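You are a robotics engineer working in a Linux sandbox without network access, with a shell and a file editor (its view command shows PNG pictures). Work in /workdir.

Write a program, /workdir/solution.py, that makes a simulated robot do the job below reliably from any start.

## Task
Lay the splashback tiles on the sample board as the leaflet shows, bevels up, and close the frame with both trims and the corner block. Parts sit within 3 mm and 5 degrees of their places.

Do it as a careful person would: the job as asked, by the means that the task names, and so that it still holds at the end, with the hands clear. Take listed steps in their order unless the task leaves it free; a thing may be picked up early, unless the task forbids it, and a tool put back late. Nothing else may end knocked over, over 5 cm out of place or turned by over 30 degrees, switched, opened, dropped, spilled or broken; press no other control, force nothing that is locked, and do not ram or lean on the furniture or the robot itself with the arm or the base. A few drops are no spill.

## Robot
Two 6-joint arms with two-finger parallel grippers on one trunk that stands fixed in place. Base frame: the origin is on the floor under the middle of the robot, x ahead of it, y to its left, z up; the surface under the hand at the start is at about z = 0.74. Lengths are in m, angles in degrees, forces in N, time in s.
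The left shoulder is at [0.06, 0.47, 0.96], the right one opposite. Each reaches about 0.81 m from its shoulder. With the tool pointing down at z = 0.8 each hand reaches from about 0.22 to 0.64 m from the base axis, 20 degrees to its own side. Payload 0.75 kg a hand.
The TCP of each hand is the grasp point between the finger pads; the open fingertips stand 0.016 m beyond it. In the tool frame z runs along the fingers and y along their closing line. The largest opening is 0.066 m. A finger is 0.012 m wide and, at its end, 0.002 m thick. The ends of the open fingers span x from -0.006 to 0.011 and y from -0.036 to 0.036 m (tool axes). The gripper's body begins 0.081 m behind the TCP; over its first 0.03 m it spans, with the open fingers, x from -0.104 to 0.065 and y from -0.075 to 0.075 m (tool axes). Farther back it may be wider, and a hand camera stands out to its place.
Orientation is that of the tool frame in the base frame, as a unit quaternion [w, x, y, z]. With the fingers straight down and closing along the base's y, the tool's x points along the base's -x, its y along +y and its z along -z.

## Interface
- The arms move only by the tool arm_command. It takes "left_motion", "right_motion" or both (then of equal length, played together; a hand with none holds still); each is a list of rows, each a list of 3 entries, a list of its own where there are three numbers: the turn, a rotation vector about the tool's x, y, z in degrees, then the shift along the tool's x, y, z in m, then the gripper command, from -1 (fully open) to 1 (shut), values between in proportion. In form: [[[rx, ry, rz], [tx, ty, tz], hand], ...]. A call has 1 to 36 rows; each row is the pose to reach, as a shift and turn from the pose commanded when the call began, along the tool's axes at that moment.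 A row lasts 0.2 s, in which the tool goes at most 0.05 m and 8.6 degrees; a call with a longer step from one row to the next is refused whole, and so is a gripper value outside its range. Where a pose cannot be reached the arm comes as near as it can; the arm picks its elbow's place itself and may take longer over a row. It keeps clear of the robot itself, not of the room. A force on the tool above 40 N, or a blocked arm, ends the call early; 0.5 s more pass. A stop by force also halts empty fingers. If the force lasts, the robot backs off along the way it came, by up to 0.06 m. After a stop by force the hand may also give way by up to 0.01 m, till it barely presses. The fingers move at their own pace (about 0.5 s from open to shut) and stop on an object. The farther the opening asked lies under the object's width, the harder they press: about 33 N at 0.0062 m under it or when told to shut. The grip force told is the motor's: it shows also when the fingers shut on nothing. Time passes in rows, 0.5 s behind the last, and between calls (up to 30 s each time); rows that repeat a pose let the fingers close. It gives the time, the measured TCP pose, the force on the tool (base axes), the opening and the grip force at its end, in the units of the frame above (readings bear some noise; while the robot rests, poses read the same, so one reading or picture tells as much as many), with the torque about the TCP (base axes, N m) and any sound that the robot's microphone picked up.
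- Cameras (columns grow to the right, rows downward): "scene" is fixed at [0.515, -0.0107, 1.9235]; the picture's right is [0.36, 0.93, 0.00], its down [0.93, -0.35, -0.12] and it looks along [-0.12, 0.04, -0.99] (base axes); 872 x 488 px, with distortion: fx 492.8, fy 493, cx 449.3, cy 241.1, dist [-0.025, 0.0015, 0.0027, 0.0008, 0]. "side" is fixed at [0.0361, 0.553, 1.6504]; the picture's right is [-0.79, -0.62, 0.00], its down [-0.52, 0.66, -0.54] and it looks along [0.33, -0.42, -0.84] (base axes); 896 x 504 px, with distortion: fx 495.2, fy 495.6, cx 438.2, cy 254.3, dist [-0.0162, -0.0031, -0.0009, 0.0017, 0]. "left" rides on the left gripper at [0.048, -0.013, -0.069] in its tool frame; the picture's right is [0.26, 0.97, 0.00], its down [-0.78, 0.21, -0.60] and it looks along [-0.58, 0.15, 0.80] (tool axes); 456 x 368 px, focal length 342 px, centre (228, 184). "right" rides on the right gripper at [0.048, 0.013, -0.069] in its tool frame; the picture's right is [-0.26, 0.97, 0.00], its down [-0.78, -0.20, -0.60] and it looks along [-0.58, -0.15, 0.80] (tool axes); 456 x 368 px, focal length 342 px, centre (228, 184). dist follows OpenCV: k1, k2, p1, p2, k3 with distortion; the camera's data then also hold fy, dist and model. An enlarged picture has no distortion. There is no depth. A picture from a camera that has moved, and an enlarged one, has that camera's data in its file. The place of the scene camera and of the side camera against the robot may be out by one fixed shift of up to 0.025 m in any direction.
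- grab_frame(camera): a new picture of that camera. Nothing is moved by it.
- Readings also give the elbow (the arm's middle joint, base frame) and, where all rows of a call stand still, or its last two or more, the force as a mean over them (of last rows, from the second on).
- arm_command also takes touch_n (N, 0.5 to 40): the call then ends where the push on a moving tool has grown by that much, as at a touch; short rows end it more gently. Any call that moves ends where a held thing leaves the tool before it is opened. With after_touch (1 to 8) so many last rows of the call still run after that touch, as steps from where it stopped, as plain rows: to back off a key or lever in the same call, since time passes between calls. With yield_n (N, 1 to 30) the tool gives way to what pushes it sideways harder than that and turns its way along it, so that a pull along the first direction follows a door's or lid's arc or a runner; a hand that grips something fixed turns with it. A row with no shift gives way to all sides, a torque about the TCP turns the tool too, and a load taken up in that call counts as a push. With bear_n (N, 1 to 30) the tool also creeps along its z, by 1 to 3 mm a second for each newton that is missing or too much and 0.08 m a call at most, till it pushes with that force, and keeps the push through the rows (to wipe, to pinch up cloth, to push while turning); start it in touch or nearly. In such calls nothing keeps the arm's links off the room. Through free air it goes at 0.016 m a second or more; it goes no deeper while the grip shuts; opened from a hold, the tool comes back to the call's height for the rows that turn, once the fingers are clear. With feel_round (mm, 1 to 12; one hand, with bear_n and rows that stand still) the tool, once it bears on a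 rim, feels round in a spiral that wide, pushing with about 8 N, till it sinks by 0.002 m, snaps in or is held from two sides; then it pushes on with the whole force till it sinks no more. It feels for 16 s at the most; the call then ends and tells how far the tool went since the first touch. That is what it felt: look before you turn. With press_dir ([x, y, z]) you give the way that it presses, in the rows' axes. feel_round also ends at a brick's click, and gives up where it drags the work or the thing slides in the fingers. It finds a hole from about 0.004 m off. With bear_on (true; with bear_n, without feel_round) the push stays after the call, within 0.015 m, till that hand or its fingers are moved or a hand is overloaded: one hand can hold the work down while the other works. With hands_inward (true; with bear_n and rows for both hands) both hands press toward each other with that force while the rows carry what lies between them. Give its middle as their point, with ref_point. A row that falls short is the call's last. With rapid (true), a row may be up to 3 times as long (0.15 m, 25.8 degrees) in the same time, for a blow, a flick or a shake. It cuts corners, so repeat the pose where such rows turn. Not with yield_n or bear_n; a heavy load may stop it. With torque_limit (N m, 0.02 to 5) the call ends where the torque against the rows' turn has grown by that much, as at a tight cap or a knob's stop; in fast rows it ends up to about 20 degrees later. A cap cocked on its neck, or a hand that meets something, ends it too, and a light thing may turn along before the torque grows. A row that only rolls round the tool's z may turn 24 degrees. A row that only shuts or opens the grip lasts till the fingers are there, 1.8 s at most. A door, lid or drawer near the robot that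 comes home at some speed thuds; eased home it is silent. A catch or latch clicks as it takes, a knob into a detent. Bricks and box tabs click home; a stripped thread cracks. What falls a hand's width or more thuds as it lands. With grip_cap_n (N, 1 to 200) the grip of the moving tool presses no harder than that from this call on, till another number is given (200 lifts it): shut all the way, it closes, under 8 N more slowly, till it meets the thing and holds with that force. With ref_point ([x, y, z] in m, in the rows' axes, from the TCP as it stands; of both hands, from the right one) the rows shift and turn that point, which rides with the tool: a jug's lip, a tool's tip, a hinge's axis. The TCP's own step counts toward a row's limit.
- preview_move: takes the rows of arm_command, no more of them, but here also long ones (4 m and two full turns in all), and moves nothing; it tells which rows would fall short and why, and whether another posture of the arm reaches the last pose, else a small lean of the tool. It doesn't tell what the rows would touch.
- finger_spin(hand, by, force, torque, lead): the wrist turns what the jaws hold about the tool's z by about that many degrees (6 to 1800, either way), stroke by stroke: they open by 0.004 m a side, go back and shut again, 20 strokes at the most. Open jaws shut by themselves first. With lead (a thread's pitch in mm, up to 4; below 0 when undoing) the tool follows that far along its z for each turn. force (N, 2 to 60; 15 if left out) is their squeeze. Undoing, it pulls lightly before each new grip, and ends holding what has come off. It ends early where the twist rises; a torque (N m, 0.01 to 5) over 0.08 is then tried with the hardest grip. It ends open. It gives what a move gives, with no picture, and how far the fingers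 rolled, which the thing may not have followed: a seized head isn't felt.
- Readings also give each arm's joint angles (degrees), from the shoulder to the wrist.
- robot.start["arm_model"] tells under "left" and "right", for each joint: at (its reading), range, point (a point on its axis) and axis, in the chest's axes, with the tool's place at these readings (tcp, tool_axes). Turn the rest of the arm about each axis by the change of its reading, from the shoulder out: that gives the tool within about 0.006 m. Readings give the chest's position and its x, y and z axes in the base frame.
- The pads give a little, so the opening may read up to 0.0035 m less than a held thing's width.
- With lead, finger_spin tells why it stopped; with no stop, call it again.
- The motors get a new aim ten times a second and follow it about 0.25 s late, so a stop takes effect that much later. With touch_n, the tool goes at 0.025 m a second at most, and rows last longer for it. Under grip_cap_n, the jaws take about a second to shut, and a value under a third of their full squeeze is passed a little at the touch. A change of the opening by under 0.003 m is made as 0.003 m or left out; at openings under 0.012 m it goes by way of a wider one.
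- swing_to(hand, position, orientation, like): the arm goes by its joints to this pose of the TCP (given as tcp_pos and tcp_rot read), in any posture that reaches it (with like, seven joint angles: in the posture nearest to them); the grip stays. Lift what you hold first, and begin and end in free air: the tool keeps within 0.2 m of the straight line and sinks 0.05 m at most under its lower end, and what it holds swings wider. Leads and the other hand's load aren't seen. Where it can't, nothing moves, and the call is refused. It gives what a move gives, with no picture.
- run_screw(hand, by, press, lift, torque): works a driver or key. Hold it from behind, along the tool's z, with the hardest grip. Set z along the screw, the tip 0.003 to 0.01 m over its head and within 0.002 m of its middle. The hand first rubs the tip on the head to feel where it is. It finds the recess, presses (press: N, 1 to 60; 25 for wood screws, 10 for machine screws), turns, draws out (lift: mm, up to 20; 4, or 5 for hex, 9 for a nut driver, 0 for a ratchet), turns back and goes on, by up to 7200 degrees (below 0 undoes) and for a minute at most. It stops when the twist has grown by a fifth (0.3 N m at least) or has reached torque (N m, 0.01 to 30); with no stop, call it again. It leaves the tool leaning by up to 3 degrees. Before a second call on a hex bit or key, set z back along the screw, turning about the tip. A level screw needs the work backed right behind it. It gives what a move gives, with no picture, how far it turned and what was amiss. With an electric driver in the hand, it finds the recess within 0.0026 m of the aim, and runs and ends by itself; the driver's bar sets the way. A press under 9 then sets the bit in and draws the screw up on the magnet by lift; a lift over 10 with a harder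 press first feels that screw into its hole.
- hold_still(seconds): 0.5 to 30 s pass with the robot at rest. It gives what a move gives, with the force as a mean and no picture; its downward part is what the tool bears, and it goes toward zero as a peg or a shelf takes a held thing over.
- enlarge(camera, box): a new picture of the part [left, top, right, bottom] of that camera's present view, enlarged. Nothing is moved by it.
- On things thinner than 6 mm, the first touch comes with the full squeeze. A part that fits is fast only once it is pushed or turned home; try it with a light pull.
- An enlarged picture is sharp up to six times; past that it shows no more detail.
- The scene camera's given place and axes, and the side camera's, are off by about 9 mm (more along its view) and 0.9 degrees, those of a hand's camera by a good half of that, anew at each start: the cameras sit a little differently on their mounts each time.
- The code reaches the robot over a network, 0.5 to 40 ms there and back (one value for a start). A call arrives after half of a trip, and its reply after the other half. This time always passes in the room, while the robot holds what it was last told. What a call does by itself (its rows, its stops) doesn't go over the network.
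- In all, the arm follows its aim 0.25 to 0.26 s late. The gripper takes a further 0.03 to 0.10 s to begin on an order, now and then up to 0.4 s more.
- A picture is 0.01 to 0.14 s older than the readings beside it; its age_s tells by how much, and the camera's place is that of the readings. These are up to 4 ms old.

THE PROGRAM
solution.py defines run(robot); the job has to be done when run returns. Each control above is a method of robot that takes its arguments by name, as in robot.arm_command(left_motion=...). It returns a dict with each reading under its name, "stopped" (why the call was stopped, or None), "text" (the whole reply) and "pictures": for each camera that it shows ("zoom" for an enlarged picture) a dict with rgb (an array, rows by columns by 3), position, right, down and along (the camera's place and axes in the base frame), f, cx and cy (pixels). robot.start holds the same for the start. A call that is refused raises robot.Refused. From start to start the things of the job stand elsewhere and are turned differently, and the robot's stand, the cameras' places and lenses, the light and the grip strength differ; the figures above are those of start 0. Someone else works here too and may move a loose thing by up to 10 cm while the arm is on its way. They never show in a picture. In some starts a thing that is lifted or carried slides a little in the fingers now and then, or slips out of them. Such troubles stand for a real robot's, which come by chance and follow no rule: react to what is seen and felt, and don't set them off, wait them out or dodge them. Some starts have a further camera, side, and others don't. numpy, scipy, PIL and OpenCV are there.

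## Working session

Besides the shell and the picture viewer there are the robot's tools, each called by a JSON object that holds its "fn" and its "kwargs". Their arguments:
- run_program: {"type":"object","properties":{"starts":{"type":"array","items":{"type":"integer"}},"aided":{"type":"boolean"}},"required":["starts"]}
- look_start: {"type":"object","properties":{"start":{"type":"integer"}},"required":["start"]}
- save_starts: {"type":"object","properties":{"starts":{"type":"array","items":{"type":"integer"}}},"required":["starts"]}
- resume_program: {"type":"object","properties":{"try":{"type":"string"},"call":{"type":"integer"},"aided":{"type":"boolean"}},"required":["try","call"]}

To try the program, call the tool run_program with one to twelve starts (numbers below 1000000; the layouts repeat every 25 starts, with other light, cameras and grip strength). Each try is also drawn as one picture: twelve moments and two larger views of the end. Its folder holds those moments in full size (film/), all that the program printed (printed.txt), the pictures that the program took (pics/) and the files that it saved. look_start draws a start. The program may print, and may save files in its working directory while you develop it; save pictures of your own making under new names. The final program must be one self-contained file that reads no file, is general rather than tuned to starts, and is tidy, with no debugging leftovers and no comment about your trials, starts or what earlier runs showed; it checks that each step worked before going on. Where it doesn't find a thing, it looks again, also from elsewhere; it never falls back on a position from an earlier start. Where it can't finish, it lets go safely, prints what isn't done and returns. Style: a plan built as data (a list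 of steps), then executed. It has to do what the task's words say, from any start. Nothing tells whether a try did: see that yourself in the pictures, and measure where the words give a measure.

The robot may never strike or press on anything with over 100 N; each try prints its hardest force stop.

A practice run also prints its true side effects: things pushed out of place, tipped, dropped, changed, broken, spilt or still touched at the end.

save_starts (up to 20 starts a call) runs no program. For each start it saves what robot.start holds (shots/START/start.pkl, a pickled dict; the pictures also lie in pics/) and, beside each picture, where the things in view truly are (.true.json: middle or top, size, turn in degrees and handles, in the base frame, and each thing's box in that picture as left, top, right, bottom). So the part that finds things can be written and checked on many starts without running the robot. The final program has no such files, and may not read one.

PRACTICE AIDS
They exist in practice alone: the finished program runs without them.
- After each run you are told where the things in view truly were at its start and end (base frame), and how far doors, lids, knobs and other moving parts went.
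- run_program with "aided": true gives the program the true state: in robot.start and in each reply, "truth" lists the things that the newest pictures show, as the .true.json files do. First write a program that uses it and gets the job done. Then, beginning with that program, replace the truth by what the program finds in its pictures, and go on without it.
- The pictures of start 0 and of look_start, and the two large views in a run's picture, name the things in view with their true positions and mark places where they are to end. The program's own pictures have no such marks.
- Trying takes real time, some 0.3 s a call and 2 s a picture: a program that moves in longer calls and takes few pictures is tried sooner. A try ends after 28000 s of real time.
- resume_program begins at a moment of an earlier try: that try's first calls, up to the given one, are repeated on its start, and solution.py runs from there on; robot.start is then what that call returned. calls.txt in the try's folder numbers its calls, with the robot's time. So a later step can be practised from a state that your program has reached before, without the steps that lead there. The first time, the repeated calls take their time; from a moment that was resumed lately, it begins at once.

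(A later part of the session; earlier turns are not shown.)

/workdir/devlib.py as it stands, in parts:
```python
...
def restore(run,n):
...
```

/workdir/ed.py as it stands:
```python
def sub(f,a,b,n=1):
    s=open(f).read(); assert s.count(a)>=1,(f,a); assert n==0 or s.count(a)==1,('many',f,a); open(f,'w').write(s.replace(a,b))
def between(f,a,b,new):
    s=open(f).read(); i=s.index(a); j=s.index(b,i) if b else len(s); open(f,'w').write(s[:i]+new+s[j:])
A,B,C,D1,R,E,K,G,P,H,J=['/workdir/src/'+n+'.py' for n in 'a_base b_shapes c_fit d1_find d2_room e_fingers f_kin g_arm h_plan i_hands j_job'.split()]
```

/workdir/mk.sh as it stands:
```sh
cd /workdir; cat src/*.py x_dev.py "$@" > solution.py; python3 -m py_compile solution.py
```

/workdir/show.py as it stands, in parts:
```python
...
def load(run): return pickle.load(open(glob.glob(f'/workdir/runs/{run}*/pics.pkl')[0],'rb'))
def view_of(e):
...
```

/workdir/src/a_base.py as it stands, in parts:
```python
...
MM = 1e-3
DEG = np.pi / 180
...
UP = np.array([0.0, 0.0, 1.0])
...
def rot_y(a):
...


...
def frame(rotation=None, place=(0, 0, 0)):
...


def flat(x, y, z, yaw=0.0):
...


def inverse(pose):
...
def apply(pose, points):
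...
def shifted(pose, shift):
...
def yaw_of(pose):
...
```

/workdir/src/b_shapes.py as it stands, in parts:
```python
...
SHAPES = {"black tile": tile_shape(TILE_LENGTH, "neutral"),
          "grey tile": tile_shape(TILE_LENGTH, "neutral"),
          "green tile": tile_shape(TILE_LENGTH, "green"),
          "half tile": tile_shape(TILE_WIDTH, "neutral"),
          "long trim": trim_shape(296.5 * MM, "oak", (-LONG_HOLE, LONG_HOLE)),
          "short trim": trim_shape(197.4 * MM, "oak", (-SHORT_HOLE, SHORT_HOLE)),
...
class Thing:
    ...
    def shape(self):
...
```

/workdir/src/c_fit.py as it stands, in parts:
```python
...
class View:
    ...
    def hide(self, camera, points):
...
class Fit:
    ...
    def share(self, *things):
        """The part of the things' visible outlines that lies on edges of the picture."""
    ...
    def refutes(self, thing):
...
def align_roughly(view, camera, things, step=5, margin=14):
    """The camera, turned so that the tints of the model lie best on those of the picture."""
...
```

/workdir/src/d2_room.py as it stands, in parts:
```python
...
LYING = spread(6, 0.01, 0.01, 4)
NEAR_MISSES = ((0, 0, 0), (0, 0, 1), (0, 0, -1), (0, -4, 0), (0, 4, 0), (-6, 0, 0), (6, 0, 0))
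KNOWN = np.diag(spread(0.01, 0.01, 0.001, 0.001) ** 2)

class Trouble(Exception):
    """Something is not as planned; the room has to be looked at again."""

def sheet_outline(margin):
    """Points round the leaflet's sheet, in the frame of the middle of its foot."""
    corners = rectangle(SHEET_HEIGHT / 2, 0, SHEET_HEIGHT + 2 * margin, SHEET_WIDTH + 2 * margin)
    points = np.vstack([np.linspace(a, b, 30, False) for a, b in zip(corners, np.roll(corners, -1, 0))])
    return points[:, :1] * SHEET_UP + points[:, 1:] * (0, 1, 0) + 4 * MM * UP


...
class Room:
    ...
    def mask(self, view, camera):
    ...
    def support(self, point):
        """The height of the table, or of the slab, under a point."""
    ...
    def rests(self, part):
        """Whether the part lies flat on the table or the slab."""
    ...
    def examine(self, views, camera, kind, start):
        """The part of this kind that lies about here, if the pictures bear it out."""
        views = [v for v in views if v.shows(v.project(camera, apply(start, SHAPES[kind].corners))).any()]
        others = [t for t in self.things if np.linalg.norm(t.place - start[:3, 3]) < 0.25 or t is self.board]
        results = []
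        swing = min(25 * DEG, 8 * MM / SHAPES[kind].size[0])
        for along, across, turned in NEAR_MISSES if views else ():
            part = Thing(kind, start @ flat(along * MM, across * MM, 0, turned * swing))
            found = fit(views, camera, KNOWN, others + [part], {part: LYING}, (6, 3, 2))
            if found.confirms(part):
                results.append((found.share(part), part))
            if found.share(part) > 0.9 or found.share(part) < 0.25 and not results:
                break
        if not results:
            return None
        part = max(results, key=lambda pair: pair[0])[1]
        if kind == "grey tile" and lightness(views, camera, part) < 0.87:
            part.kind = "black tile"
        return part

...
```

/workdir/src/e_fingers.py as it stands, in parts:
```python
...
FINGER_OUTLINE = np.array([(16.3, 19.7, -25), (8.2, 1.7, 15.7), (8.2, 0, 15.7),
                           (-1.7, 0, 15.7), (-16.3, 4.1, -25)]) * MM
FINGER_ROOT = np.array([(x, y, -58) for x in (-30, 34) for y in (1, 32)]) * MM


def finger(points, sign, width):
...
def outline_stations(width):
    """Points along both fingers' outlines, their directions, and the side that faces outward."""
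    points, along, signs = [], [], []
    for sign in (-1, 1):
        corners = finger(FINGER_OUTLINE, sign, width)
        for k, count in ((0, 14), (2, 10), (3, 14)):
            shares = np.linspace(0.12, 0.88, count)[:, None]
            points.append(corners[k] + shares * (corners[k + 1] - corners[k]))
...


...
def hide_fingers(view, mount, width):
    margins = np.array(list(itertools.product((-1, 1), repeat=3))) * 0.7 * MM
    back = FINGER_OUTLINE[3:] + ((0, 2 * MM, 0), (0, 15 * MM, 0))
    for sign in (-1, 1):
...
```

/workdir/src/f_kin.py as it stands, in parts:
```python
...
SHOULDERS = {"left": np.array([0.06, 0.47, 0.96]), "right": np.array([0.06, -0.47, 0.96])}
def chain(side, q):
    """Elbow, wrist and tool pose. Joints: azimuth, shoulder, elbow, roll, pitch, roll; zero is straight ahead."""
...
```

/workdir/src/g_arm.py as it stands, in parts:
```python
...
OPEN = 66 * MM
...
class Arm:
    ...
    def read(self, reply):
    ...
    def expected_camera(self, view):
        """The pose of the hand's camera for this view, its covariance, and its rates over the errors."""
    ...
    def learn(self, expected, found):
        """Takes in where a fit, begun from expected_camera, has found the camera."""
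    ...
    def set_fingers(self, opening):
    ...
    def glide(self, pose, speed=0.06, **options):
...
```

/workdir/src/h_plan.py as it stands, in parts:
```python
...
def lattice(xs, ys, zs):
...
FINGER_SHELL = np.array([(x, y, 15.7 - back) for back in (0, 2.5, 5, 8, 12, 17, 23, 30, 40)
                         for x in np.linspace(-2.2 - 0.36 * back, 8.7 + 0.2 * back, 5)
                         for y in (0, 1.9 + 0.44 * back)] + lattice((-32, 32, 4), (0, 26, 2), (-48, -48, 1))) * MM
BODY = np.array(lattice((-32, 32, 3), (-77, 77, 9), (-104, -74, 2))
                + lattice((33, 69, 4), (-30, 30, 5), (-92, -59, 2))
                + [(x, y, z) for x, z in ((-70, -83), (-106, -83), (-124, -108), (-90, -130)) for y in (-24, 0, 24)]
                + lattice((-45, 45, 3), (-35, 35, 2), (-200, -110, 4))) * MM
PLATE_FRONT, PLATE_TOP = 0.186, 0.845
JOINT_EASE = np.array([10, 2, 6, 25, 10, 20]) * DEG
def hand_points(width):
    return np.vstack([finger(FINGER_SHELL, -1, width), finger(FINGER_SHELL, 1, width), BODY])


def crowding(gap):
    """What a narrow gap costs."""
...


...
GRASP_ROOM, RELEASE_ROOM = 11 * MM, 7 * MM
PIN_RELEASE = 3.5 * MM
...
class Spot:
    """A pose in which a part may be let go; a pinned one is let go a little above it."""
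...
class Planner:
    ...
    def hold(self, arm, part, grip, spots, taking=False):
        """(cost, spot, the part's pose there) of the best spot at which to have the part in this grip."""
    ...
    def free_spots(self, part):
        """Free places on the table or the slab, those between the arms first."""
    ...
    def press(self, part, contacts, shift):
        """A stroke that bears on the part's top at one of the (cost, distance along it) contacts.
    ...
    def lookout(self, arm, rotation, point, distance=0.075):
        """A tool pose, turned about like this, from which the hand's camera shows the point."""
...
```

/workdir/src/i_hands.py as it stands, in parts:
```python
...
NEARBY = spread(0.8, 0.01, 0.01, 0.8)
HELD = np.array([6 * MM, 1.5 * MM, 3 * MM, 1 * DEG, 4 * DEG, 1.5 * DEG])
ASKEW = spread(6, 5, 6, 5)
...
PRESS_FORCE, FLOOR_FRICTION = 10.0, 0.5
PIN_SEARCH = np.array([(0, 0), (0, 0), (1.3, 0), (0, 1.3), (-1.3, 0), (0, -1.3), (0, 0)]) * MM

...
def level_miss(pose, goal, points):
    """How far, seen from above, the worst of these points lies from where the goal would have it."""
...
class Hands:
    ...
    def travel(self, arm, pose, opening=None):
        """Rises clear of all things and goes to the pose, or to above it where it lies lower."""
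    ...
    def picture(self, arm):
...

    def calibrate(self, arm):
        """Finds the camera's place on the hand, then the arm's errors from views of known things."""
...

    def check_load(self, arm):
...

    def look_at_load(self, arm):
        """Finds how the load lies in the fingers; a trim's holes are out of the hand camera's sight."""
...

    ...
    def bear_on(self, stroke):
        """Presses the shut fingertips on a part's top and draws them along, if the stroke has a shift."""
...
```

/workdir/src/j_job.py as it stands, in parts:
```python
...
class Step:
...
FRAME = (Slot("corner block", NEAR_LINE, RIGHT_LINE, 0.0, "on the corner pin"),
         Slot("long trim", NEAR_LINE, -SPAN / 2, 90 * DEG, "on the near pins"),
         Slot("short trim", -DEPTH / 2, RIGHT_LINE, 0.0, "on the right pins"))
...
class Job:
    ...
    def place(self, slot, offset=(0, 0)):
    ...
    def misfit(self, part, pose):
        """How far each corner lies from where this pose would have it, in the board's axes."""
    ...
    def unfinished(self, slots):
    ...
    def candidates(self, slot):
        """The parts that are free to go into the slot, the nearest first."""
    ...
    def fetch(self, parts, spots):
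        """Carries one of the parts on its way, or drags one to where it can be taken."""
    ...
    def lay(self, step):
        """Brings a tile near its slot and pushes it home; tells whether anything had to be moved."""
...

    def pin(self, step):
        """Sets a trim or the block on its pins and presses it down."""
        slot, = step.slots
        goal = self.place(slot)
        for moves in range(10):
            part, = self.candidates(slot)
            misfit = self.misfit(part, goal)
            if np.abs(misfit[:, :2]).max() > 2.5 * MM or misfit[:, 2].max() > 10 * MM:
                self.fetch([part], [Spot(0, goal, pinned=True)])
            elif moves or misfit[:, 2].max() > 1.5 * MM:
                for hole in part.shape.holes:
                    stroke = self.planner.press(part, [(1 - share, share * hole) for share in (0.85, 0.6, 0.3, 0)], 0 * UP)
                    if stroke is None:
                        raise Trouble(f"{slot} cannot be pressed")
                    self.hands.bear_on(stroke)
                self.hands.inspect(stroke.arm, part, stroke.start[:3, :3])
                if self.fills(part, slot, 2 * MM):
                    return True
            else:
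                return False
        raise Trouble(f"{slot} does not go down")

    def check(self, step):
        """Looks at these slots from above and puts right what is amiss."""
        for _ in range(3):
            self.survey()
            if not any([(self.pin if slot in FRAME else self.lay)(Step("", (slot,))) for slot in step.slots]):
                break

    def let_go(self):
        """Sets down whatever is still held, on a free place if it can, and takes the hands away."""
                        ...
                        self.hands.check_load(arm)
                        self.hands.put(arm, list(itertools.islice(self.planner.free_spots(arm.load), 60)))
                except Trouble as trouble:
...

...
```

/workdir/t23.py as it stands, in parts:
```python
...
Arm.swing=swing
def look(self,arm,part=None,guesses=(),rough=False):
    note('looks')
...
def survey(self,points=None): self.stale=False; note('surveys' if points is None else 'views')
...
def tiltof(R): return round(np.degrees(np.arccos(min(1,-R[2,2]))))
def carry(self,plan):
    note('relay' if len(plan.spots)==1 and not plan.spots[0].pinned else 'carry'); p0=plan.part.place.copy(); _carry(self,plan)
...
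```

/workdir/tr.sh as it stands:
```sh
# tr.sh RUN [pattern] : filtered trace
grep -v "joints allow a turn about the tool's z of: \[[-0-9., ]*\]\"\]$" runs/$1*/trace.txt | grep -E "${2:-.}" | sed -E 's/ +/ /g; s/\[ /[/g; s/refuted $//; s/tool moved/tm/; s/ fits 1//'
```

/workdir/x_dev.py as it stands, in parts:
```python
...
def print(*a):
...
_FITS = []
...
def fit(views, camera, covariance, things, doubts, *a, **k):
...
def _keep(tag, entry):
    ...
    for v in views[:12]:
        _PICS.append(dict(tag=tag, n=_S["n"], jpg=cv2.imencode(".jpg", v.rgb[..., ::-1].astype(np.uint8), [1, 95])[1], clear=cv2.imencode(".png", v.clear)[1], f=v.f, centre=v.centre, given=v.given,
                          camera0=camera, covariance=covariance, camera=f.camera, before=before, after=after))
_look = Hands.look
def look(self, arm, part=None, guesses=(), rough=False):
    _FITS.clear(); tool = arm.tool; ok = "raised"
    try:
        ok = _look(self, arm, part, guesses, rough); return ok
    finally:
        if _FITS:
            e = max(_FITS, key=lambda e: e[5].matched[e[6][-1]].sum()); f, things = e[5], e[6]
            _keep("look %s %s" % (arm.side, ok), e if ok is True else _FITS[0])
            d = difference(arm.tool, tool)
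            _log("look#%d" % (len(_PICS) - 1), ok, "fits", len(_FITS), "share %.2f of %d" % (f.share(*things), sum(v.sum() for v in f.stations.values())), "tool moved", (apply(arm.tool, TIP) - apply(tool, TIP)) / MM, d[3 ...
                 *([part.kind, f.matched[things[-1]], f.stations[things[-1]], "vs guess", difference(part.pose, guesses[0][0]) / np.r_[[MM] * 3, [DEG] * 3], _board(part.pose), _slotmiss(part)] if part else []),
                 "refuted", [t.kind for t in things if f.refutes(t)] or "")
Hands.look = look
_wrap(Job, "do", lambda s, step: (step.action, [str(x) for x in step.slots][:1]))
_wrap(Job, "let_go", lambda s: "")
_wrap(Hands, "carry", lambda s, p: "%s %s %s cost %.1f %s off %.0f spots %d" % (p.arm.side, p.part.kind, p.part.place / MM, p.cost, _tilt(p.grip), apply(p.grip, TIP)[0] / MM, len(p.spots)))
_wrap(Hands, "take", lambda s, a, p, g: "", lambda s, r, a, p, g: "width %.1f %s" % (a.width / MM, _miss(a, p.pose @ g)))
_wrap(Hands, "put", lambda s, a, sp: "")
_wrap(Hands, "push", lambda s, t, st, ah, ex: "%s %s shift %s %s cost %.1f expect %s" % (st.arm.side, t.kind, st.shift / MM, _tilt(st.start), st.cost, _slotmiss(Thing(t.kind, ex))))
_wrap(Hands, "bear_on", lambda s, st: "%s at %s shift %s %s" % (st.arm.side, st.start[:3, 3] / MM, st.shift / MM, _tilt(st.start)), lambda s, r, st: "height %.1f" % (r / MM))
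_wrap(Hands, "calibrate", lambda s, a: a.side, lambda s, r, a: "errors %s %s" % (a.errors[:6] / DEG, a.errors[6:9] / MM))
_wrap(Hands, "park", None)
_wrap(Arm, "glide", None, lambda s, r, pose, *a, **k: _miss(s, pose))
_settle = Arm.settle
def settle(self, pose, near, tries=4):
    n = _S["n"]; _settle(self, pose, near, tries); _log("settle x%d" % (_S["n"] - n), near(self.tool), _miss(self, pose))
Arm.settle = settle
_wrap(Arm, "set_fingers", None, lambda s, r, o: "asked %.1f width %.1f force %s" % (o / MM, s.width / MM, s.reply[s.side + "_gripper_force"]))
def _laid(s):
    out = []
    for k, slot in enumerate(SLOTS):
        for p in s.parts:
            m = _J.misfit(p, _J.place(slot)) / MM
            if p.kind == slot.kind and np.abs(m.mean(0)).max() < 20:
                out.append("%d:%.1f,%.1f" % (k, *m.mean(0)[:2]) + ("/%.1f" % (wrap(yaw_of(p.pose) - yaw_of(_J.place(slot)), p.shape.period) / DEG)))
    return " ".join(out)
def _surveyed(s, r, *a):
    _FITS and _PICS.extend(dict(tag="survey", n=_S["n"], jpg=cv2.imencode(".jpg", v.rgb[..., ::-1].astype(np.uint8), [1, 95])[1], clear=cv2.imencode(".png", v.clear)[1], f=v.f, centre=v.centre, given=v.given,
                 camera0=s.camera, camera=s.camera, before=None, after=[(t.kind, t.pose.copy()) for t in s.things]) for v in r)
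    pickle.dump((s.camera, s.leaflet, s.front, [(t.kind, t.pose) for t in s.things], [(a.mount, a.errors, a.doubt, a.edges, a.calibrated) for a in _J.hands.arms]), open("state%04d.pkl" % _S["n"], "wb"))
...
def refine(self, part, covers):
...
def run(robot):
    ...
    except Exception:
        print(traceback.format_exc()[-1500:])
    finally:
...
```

```bash
cd /workdir; bash tr.sh 014_start5 | sed -n '/DO (.pin/,$p' | grep -v -E 'TAKE|set_fingers|settle x0' | sed -E 's/ rot \[[^]]*\]//; s/ b\([^)]*\)//' | cut -c1-200 | head -80; python3 show.py 014_start0 19 20
```

```text
 72.7 45 DO ('pin', ['the corner block on the corner pin'])
 72.7 45 CARRY right corner block [467.4 -322.6 740. ] cost 0.6 tilt 0 off 0 spots 1
 83.3 49 look#22 True share 0.96 of 248 tm [-0. -0.2 0.2] [-0.1 -0. 0. ] corner block [12. 16.] [12. 16.] vs guess [0.5 0.2 -0. 0. 0. 1. ] slot[112.2 -105.4 -11.6] max 115.2 
 86.2 51 glide: miss [-1.3 -1.2 -1.2] F [-0.6 -0.6 3.1]
 87.0 52 settle x1 True miss [-0. -0.1 0. ] F [0.1 0.2 -3.8]
 88.1 53 take: width 15.0 miss [0.9 0.3 1.2] F [1.4 0.4 0. ]
 88.1 53 PUT 
 91.0 55 look#23 True share 0.94 of 131 tm [-0.1 0.3 -0.5] [0. -0. 0.] corner block [1. 11.] [2. 12.] vs guess [1.2 -0.1 -0.5 -0.1 0.1 0. ] slot[0.9 0.5 26.5] max 26.6 
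 92.0 56 glide: miss [-0.8 0.2 0. ] F [1.4 -0.5 2.3]
 92.0 57 look#24 True share 0.91 of 120 tm [-0. 0.2 0. ] [0. 0. 0.] corner block [1. 11.] [2. 12.] vs guess [0.2 0.2 -0.3 -0.1 -0.2 -0. ] slot[-0.6 0.4 15.2] max 15.3 
 93.5 59 settle x2 True miss [0.5 0.1 1.3] F [0.3 0.9 -3.8]
 94.9 60 glide: miss [0.4 -1. 0. ] F [-0.5 0.4 3.4]
 94.9 61 look#25 True fits 5 share 0.92 of 99 tm [0.2 0.1 0. ] [-0. 0. -0.] corner block [1. 11.] [2. 13.] vs guess [0.4 0.2 -0.1 -0.1 -0.6 0.1] slot[1.3 -0.7 3.4] max 3.5 
 99.0 65 look#26 True share 0.92 of 266 tm [0.2 0. 0.1] [-0. 0. 0.] corner block [12. 16.] [12. 16.] vs guess [-0.1 -0.3 -0. -0. 0. -0.8] slot[-0.1 -0.3 -0. ] max 0.4 
 103.6 68 survey: pics to #27; 17 parts, missing []; laid: 14:-0.5,-0.2/-0.5
 103.6 68 BEAR_ON right at [359.2 -214.4 780.7] shift [0. 0. 0.] tilt 0
 111.0 70 look#28 True share 0.98 of 155 tm [-0.4 -0.4 0.1] [0. -0. -0.1] 
 113.3 72 glide: miss [0.3 0.5 0.7] F [0.4 1.4 3.2]
 117.1 74 bear_on: height 0.5
 118.7 76 look#29 True share 0.93 of 214 tm [0.3 0.3 -0. ] [0. 0. 0.] corner block [12. 16.] [12. 16.] vs guess [0.2 0.1 -0. -0. 0. 0.5] slot[-0.2 -0.1 -0. ] max 0.2 
 118.7 76 DO ('pin', ['the long trim on the near pins'])
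 118.7 76 CARRY right long trim [272.2 -110. 740. ] cost 0.1 tilt 0 off 0 spots 1
 121.5 78 look#30 True share 0.97 of 216 tm [-0.3 0.1 0.8] [0.1 -0. 0. ] long trim [138. 11.] [139. 11.] vs guess [0.1 0.3 -0. -0. 0. -0.1] slot[-85.7 -51.7 -11.6] max 100.0 
 124.8 80 glide: miss [0.1 0.3 0.5] F [0.1 -0.1 1.8]
 125.9 81 take: width 15.0 miss [0.1 0.2 0.1] F [0.7 0. 6.6]
 125.9 81 PUT 
 129.1 83 look#31 True share 0.90 of 86 tm [0.4 -0.3 -0.5] [-0.1 0. -0.1] long trim [46. 2.] [51. 2.] vs guess [0.4 -0. -0.9 0.5 -0.1 0. ] slot[-0.6 -0.7 25.4] max 26.7 
 129.1 85 refine#33 fits 5 [0. 0. 0. 0. 0. 0.] slot[-0.6 -0.7 25.4] max 26.7
 130.6 86 glide: miss [0.7 -0.2 -1. ] F [-4.4 -6.8 1.7]
 130.6 87 look#34 True share 0.90 of 71 tm [-0.1 0. -0. ] [0. -0. -0.] long trim [48. 2.] [51. 2.] vs guess [-0.1 -0.1 0.3 -0.1 -0.2 -0. ] slot[0.7 -0.3 14.7] max 15.2 
 130.6 89 refine#36 fits 5 [0. 0. 0. 0. 0. 0.] slot[0.7 -0.3 14.7] max 15.2
 133.2 92 settle x3 True miss [-0.5 -0.3 -0.6] F [-5.1 -6.8 1.2]
 134.4 93 glide: miss [0.4 -0. 0.5] F [0.8 0.6 1.7]
 134.4 94 look#37 True share 0.97 of 61 tm [0.2 0. -0. ] [0. 0. 0.] long trim [49. 2.] [51. 2.] vs guess [0.2 -0.5 0.1 0.1 -0.1 -0.1] slot[0.1 -0.8 4.1] max 4.4 
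 134.4 96 refine#39 fits 5 [0. 0. 0. 0. 0. 0.] slot[0.1 -0.8 4.1] max 4.4
 138.6 100 look#40 True share 0.96 of 421 tm [0.2 -0.5 -0. ] [-0. -0.1 -0. ] long trim [135. 10.] [135. 11.] vs guess [0.2 -1. -0. -0. 0. -0.1] slot[0.3 -1. -0. ] max 1.1 
 143.4 103 survey: pics to #41; 17 parts, missing []; laid: 14:-0.4,-0.2/-0.0 15:0.0,-0.8/-0.0
 143.4 103 BEAR_ON right at [359.1 -150.4 780.7] shift [0. 0. 0.] tilt 0
 147.2 105 look#42 True share 0.93 of 176 tm [-0.5 0.1 0.2] [0. 0. 0.1] 
 149.8 107 glide: miss [-1. -1.8 -1.4] F [-2.2 -1.7 2.3]
 153.6 109 bear_on: height 0.6
 153.6 109 BEAR_ON right at [354.9 34.9 780.3] shift [0. 0. 0.] tilt 15
 156.4 111 look#43 True share 0.97 of 326 tm [0.3 -0.5 -0. ] [0.1 -0. -0. ] 
 158.9 113 glide: miss [-0.2 0.7 0.8] F [0.5 1.3 3.1]
 162.8 115 bear_on: height 0.1
 165.7 117 look#44 True share 0.94 of 396 tm [0. 0.2 -0.2] [-0.1 0. -0. ] long trim [132. 6.] [132. 11.] vs guess [0.6 0.3 -0. -0. 0. -0. ] slot[0.6 -0.5 -0. ] max 0.6 
 165.7 117 DO ('pin', ['the short trim on the right pins'])
 165.7 117 CARRY right short trim [557.3 -383.4 740. ] cost 0.0 tilt 0 off 0 spots 1
 171.4 119 look#45 True share 0.98 of 126 tm [-0.1 0.1 0.4] [-0. -0. 0.] short trim [103. 11.] [103. 11.] vs guess [0.4 -0. -0. 0. 0. -0. ] 
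 174.3 121 glide: miss [0.7 1.3 1.1] F [-4.5 -0.1 2.8]
 175.5 122 take: width 15.0 miss [0.8 0.8 1. ] F [-5.8 -0.7 3.5]
 175.5 122 PUT 
 178.6 124 look#46 True share 0.98 of 60 tm [-0.1 0.1 -0.1] [0. 0. 0.] short trim [42. 4.] [43. 4.] vs guess [0.7 0. -0.5 0. 0.1 -0.2] slot[0.5 0.6 26.6] max 26.8 
 178.6 125 refine#47 fits 5 [0. 0. 0. 0. 0. 0.] slot[0.5 0.6 26.6] max 26.8
 179.8 126 glide: miss [-0.6 -0.6 -0.2] F [0.6 0.3 2.9]
 179.8 127 look#48 True share 0.97 of 59 tm [-0. -0.1 0. ] [-0. -0. -0.] short trim [42. 4.] [44. 4.] vs guess [0.4 -0.2 -0.5 -0. -0.2 -0. ] slot[-0.2 -0.8 14.8] max 15.1 
 179.8 128 refine#49 fits 5 [0. 0. 0. 0. 0. 0.] slot[-0.2 -0.8 14.8] max 15.1
 182.3 131 settle x3 True miss [0. 0.3 0.5] F [1.1 1. 2.1]
 183.7 132 glide: miss [2. -0.7 2.5] F [0.2 -0.4 8.9]
 183.7 133 look#50 True share 0.82 of 56 tm [-0.2 -0. -0.2] [-0. 0. -0.] short trim [42. 2.] [44. 4.] vs guess [2.4 0.2 0.9 -0. 0.4 0.7] slot[4.5 -0.1 6.9] max 7.2 
 183.7 134 refine#51 fits 5 [0. 0. 0. 0. 0. 0.] slot[4.5 -0.1 6.9] max 7.2
 187.7 138 look#52 True share 0.95 of 295 tm [0.1 0.7 0.1] [0. 0. 0.1] short trim [99. 10.] [100. 11.] vs guess [-0.6 0.7 -0. 0. 0. 0.2] slot[-0.6 0.7 -0. ] max 1.0 
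 192.7 141 survey: pics to #53; 17 parts, missing []; laid: 14:-0.3,-0.2/-0.1 15:0.5,-0.5/0.0 16:-0.4,0.2/0.1
 192.7 141 BEAR_ON right at [406.1 -213.4 780.7] shift [0. 0. 0.] tilt 0
 196.8 143 look#54 True share 0.94 of 108 tm [-0. -0.2 -0.1] [-0. 0. -0.] 
 199.1 145 glide: miss [-1.5 0.2 -0.3] F [1.2 -0.2 2.2]
 203.0 147 bear_on: height 0.3
 203.0 147 BEAR_ON right at [526.3 -215.7 780.7] shift [0. 0. 0.] tilt 0
 205.5 149 look#55 True share 0.93 of 169 tm [-0.2 0.1 -0.3] [0. -0. 0.] 
 208.0 151 glide: miss [-0.8 -0.5 -1.8] F [0. 0.3 1.8]
 211.9 153 bear_on: height -0.1
 214.2 155 look#56 True share 0.93 of 334 tm [0.1 0.2 0.2] [-0. -0. 0.] short trim [104. 11.] [104. 11.] vs guess [-0.3 0.4 -0. -0. 0. 0. ] slot[-0.6 0.6 -0. ] max 0.8 
 214.2 155 LET_GO 
 221.0 159 PRINT Not done: the black tile in row 1, place 1; the black tile in row 1, place 2; the black tile in row 1, place 3; the half tile in row 2, place 1; the grey tile in row 2, place 2; the g
```

View /workdir/v/a.jpg

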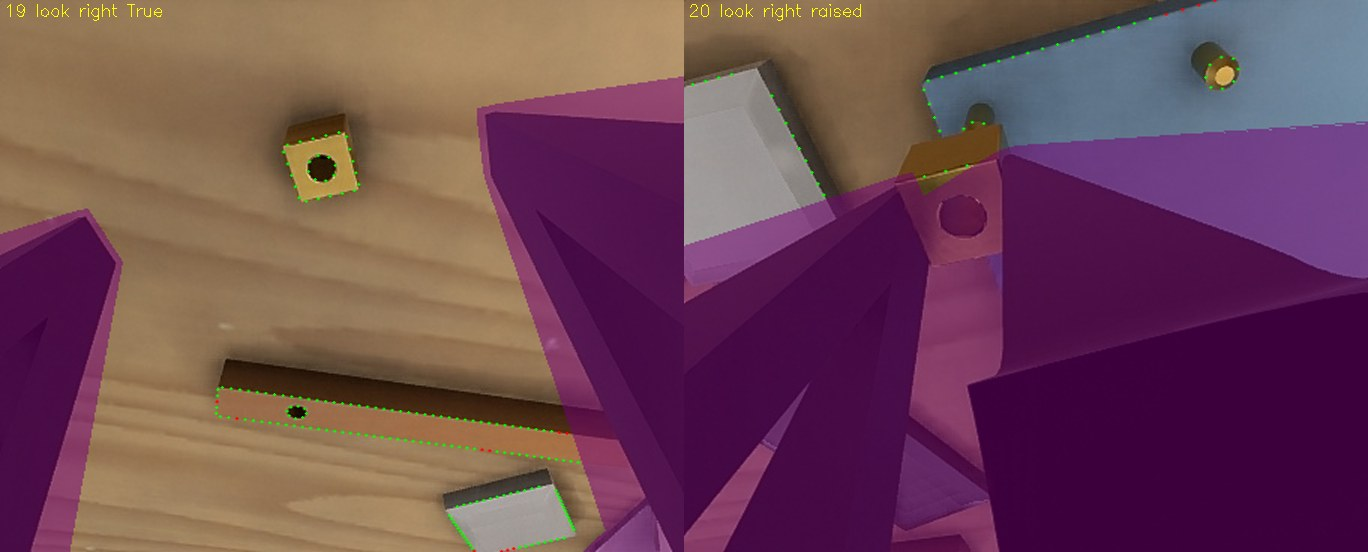

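```bash
cd /workdir; cat > t24.py <<'E'
from show import *
ims=[]
for run,i in (('014_start0',20),('014_start5',34),('013',43),('014_start0',19),('013',49),('013',19)):
    e=load(run)[i]; v=view_of(e); im=np.clip((v.rgb[...,::-1]/255)**0.45*255,0,255).astype(np.uint8).copy()
    cs,_=cv2.findContours(1-v.clear,cv2.RETR_LIST,cv2.CHAIN_APPROX_NONE); cv2.drawContours(im,cs,-1,(255,0,255),1); ims.append(im)
cv2.imwrite('v/a.jpg',np.vstack([np.hstack(ims[:3]),np.hstack(ims[3:])]))
E
python3 t24.py; cp v/a.jpg v/b.jpg; python3 show.py 014_start5 32 33 47 49
```

```text
(no output)
```

View /workdir/v/b.jpg

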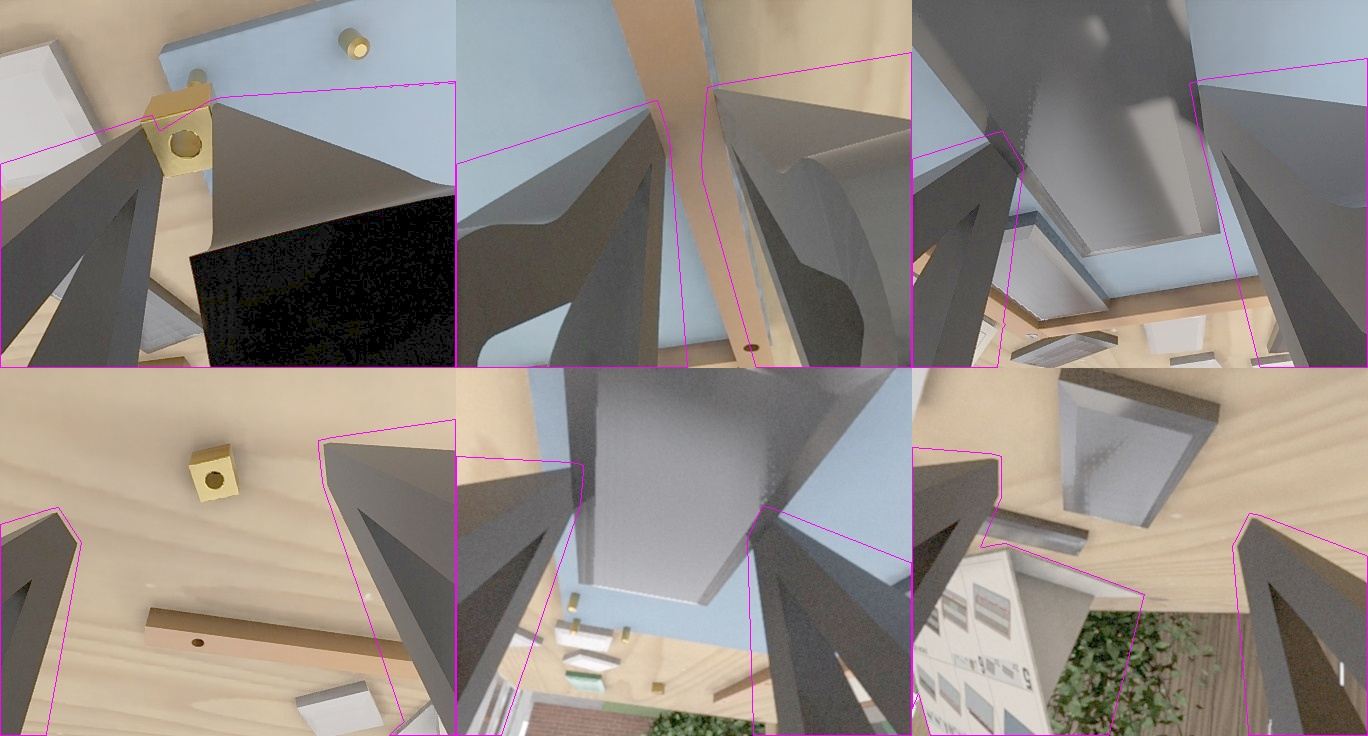

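View /workdir/v/a.jpg

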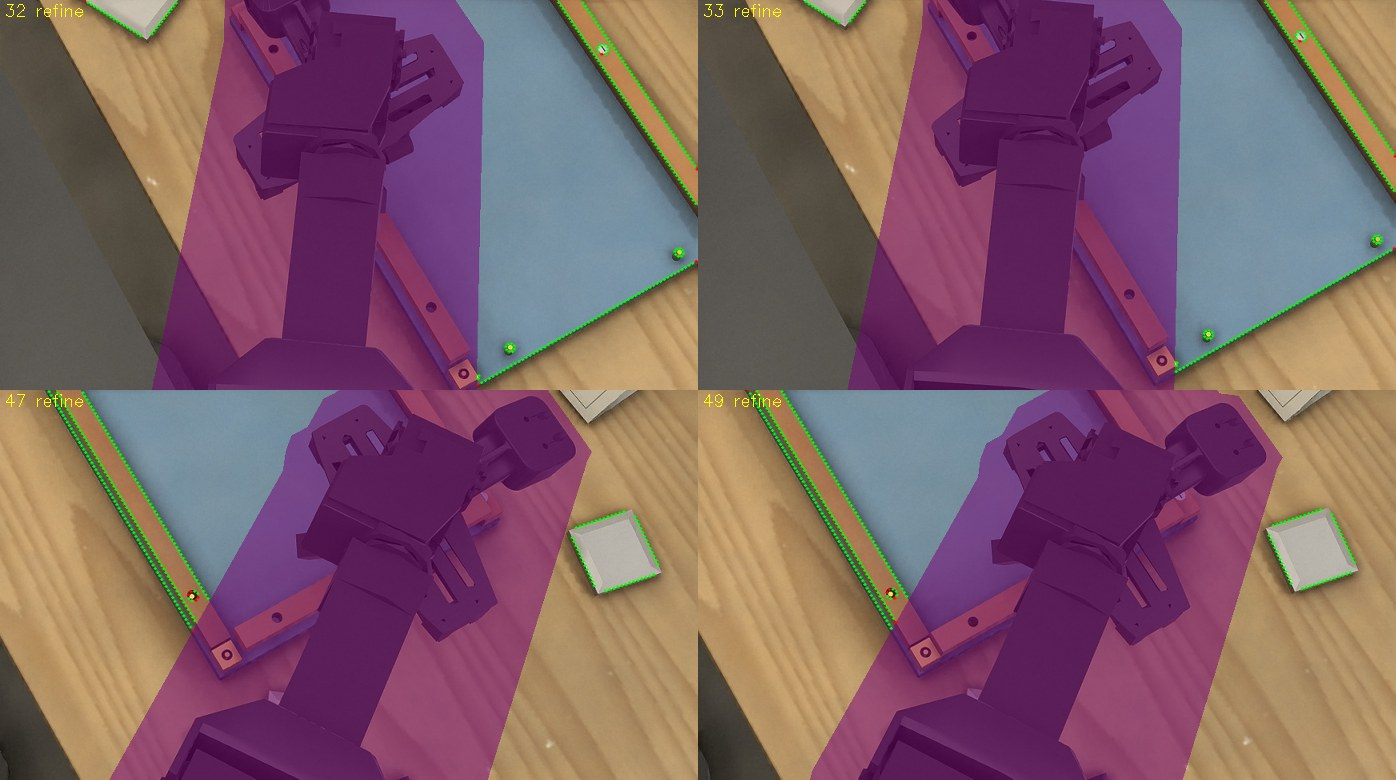

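```bash
cd /workdir; python3 - <<'E'
from ed import *
sub(E,'''FINGER_ROOT = np.array([(x, y, -58) for x in (-30, 34) for y in (1, 32)]) * MM
''','''FINGER_BLADE = np.vstack([FINGER_OUTLINE, np.array([(15, 3, -25), (-16, 19, -25), (-24, 7, -48), (20, 30, -48)]) * MM])
''')
between(E,"    back = FINGER_OUTLINE[3:]",None,'''    for sign in (-1, 1):
        view.hide(mount, (finger(FINGER_BLADE, sign, width)[:, None] + margins).reshape(-1, 3))
''')
between(P,"BODY = np.array(","PLATE_FRONT",'''BODY = [np.array(part) * MM for part in (
    lattice((-32, 32, 3), (-77, 77, 9), (-104, -74, 2)), lattice((33, 69, 4), (-30, 30, 5), (-92, -59, 2)),
    [(x, y, z) for x, z in ((-70, -83), (-106, -83), (-124, -108), (-90, -130), (-30, -100)) for y in (-24, 0, 24)],
    lattice((-45, 45, 3), (-35, 35, 2), (-200, -110, 4)))]
''')
sub(P,"finger(FINGER_SHELL, 1, width), BODY])","finger(FINGER_SHELL, 1, width), *BODY])")
sub(P,'''def crowding(gap):''','''def arm_hulls(arm):
    """Clouds of points whose convex hulls together hold the whole arm."""
    elbow, wrist, _ = chain(arm.side, arm.q + arm.errors[:6])
    cube = np.array(lattice(*[(-1, 1, 2)] * 3))
    links = [np.vstack([end + cube * size for end in ends]) + arm.errors[6:9]
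             for size, *ends in ((0.025, wrist, elbow), (0.05, elbow, (elbow + wrist) / 2),
                                 (0.05, elbow, SHOULDERS[arm.side]))]
    return links + [apply(arm.tool, part) for part in (*BODY, *(finger(FINGER_SHELL, s, arm.width) for s in (-1, 1)))]


def crowding(gap):''')
between(H,"    def look(","    def calibrate",'''    def look(self, arm, part=None, guesses=(), rough=False):
        """Corrects the arm's errors from its camera, and finds the part from the best (pose, doubt) guess."""
        view = self.picture(arm)
        hide_fingers(view, arm.mount, arm.width)
        expected = camera, covariance, _ = arm.expected_camera(view)
        start = align_roughly(view, camera, self.room.things) if rough else camera
        self.room.mask(view, start)
        results = []
        for pose, doubt in guesses or [(None, None)]:
            others = [Thing(t.kind, t.pose) for t in self.room.things if t is not part]
            twins = [Thing(part.kind, pose)] if part else []
            doubts = {**dict.fromkeys(others[1:], NEARBY), **dict.fromkeys(twins, doubt)}
            found = fit([view], camera, covariance, others + twins, doubts,
                        (20, 12, 8, 4, 2, 2) if rough else (14, 8, 4, 2, 2), start)
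            present = [thing for thing in others if not found.refutes(thing)]
            if all(map(found.confirms, twins)) and found.share(*present, *twins) > 0.6:
                merit = sum(found.matched[twin].sum() for twin in twins) * (0.85 if doubt is ASKEW else 1)
                results.append((merit, found, twins))
                if found.share(*twins) > 0.85:
                    break
        if not results:
            return False
        _, found, twins = max(results, key=lambda result: result[0])
        arm.learn(expected, found)
        if part:
            part.pose = arm.tool @ arm.mount @ inverse(found.camera) @ twins[0].pose if part is arm.load \\
                else twins[0].pose
        return True

    def inspect(self, arm, part, rotation):
        """Finds a part from close by: lying flat if the picture allows it, else askew."""
        self.travel(arm, self.planner.lookout(arm, rotation, part.place), OPEN)
        level = flat(*part.place[:2], self.room.support(part.place), yaw_of(part.pose))
        guesses = [(pose, LYING) for pose in near_misses(level, part.shape)]
        guesses.insert(len(guesses) if self.room.rests(part) else 0, (part.pose, ASKEW))
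        if not self.look(arm, part, guesses):
            raise Trouble(f"the {part.kind} is not where it should be")

''')
sub(R,"NEAR_MISSES = ((0, 0, 0), (0, 0, 1), (0, 0, -1), (0, -4, 0), (0, 4, 0), (-6, 0, 0), (6, 0, 0))\n","")
sub(R,'''def sheet_outline(margin):''','''def near_misses(pose, shape):
    """The pose, and others near it from which a fit may begin."""
    swing = min(25 * DEG, 8 * MM / shape.size[0])
    return [pose @ flat(along * MM, across * MM, 0, turned * swing) for along, across, turned
            in ((0, 0, 0), (0, 0, 1), (0, 0, -1), (0, -4, 0), (0, 4, 0), (-6, 0, 0), (6, 0, 0))]


def sheet_outline(margin):''')
sub(R,'''        swing = min(25 * DEG, 8 * MM / SHAPES[kind].size[0])
        for along, across, turned in NEAR_MISSES if views else ():
            part = Thing(kind, start @ flat(along * MM, across * MM, 0, turned * swing))
''','''        for pose in near_misses(start, SHAPES[kind]) if views else ():
            part = Thing(kind, pose)
''')
between(H,"    def look_at_load(","    def carry(",'''    def look_at_load(self, arm, closely=False):
        """Finds how the load lies in the fingers; a trim's ends are seen better by the scene camera."""
        part, held = arm.load, arm.tool @ inverse(arm.grip)
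        self.check_load(arm)
        slips = [flat(slide * MM, 0, 0) for slide in (0, -6, 6, -12, 12)] + [frame(rot_y(a * DEG)) for a in (-10, 10)]
        if not self.look(arm, part, [(held @ slip, HELD) for slip in slips]):
            raise Trouble(f"the {part.kind} does not lie well in the fingers")
        if closely and len(part.shape.holes) > 1:
            self.room.refine(part, arm_hulls(arm))
        arm.grip = inverse(part.pose) @ arm.tool

    def choose(self, arm, spots):
        """The best of the spots for the load as it is held, and the load's pose there."""
        _, spot, pose = self.planner.hold(arm, arm.load, arm.grip, spots)
        if spot is None:
            raise Trouble(f"the {arm.load.kind} cannot be set down as it is held")
        return spot, pose

    def lower(self, arm, height):
        """Brings the load straight down until its middle would be at this height."""
        arm.glide(shifted(arm.tool, UP * (height - (arm.tool @ inverse(arm.grip))[2, 3])), 0.03, free=False)
        arm.load.pose = arm.tool @ inverse(arm.grip)

    def release(self, arm):
        part, arm.load = arm.load, None
        arm.set_fingers(part.shape.size[1] + RELEASE_ROOM)
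        part.pose = flat(*part.place[:2], self.room.support(part.place), yaw_of(part.pose))

    def put(self, arm, spots):
        """Lets the load down on one of the spots, and lets go only if it has met nothing on the way."""
        part = arm.load
        marks = [(x, 0, 0) for x in part.shape.holes] or part.shape.corners
        spot, pose = self.choose(arm, spots)
        for offset in PIN_SEARCH if spot.pinned else np.zeros((2, 2)):
            self.travel(arm, pose @ arm.grip)
            self.look_at_load(arm)
            spot, pose = self.choose(arm, spots)
            if level_miss(part.pose, pose, marks) > 0.02:
                self.travel(arm, pose @ arm.grip)
                self.look_at_load(arm)
            hover = shifted(pose, np.r_[offset, HOVER])
            arm.glide(hover @ arm.grip)
            if spot.pinned:
                self.look_at_load(arm, closely=True)
            arm.settle(hover @ arm.grip, lambda tool: level_miss(tool @ inverse(arm.grip), hover, marks)
                       < (0.7 if spot.pinned else 1.5) * MM, 6)
            self.lower(arm, pose[2, 3] + (PIN_RELEASE if spot.pinned else -2 * MM))
            if spot.pinned:
                self.look_at_load(arm)
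            if apply(part.pose, marks)[:, 2].max() - pose[2, 3] < (9 if spot.pinned else 4.5) * MM:
                return self.release(arm)
        raise Trouble(f"the {part.kind} does not go down")

    def put_aside(self, arm):
        """Sets the load down on a free place, without a look at it."""
        _, pose = self.choose(arm, list(itertools.islice(self.planner.free_spots(arm.load), 60)))
        self.travel(arm, pose @ arm.grip)
        self.lower(arm, pose[2, 3])
        self.release(arm)

''')
sub(H,"PIN_SEARCH =","HOVER = 15.5 * MM\nPIN_SEARCH =")
sub(J,"self.hands.put(arm, list(itertools.islice(self.planner.free_spots(arm.load), 60)))","self.hands.put_aside(arm)")
between(J,"    def pin(","    def let_go",'''    def pin(self, step):
        """Sets a trim or the block on its pins and presses it down, which tells whether it is seated."""
        slot, = step.slots
        for _ in range(10):
            part, = self.candidates(slot)
            if np.abs(self.misfit(part, self.place(slot))).max() > 2.5 * MM:
                self.fetch([part], [Spot(0, self.place(slot), pinned=True)])
                continue
            heights = []
            for hole in part.shape.holes:
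                stroke = self.planner.press(part, [(1 - share, share * hole) for share in (0.85, 0.6, 0.3, 0)], 0 * UP)
                if stroke is None:
                    raise Trouble(f"{slot} cannot be pressed")
                heights.append(self.hands.bear_on(stroke))
            if max(heights) < 2.2 * MM:
                return True
            part.pose = shifted(part.pose, UP * max(np.mean(heights), 3 * MM))
        raise Trouble(f"{slot} does not go down")

    def check(self, step):
        """Looks at the whole table from above, and puts right what is amiss in these slots."""
        for _ in range(3):
            self.survey()
            amiss = [self.lay(Step("lay", (slot,))) for slot in step.slots if slot not in FRAME]
            amiss += [self.pin(Step("pin", (slot,))) for slot in self.unfinished(step.slots) if slot in FRAME]
            if not any(amiss):
                break

''')
s=open('x_dev.py').read()
s=s.replace("print(traceback.format_exc()[-1500:])","builtins.print(traceback.format_exc()[-700:] if 'dev abort' not in traceback.format_exc() else 'dev abort')")
s=s.replace('_PICS.append(dict(tag=tag,','_PICS.append(dict(extra=_S.get("extra"), tag=tag,').replace('''    _FITS.clear(); tool = arm.tool; ok = "raised"''','''    _FITS.clear(); tool = arm.tool; ok = "raised"; _S["extra"] = (arm.mount, arm.width, arm.side)''')
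open('x_dev.py','w').write(s)
E
cat > t24.py <<'E'
from show import *
ims=[]
for run,i,side,w,n in (('014_start0',20,1,15.4,65),('014_start5',34,1,15,68),('013',43,1,48.1,67),('014_start0',19,1,66,65),('013',49,0,48.1,67),('013',19,0,66,67)):
    e=load(run)[i]; v=view_of(e); im=np.clip((v.rgb[...,::-1]/255)**0.45*255,0,255).astype(np.uint8).copy()
    v.clear[:]=1; hide_fingers(v,restore(run,n).hands.arms[side].mount,w*MM)
    cs,_=cv2.findContours(1-v.clear,cv2.RETR_LIST,cv2.CHAIN_APPROX_NONE); cv2.drawContours(im,cs,-1,(255,0,255),1); ims.append(im)
cv2.imwrite('v/a.jpg',np.vstack([np.hstack(ims[:3]),np.hstack(ims[3:])]))
E
python3 t24.py; python3 t23.py 0
```

```text
0 [0.61 0.1 ] True 0 t 20 {'calls': 400, 'surveys': 7, 'rows': 3089, 'head': 8, 'looks': 77, 'carry': 17, 'maxcost': 3.6, 'views': 37, 'push': 18, 'pushcost': 1.3, 'relay': 2}
```

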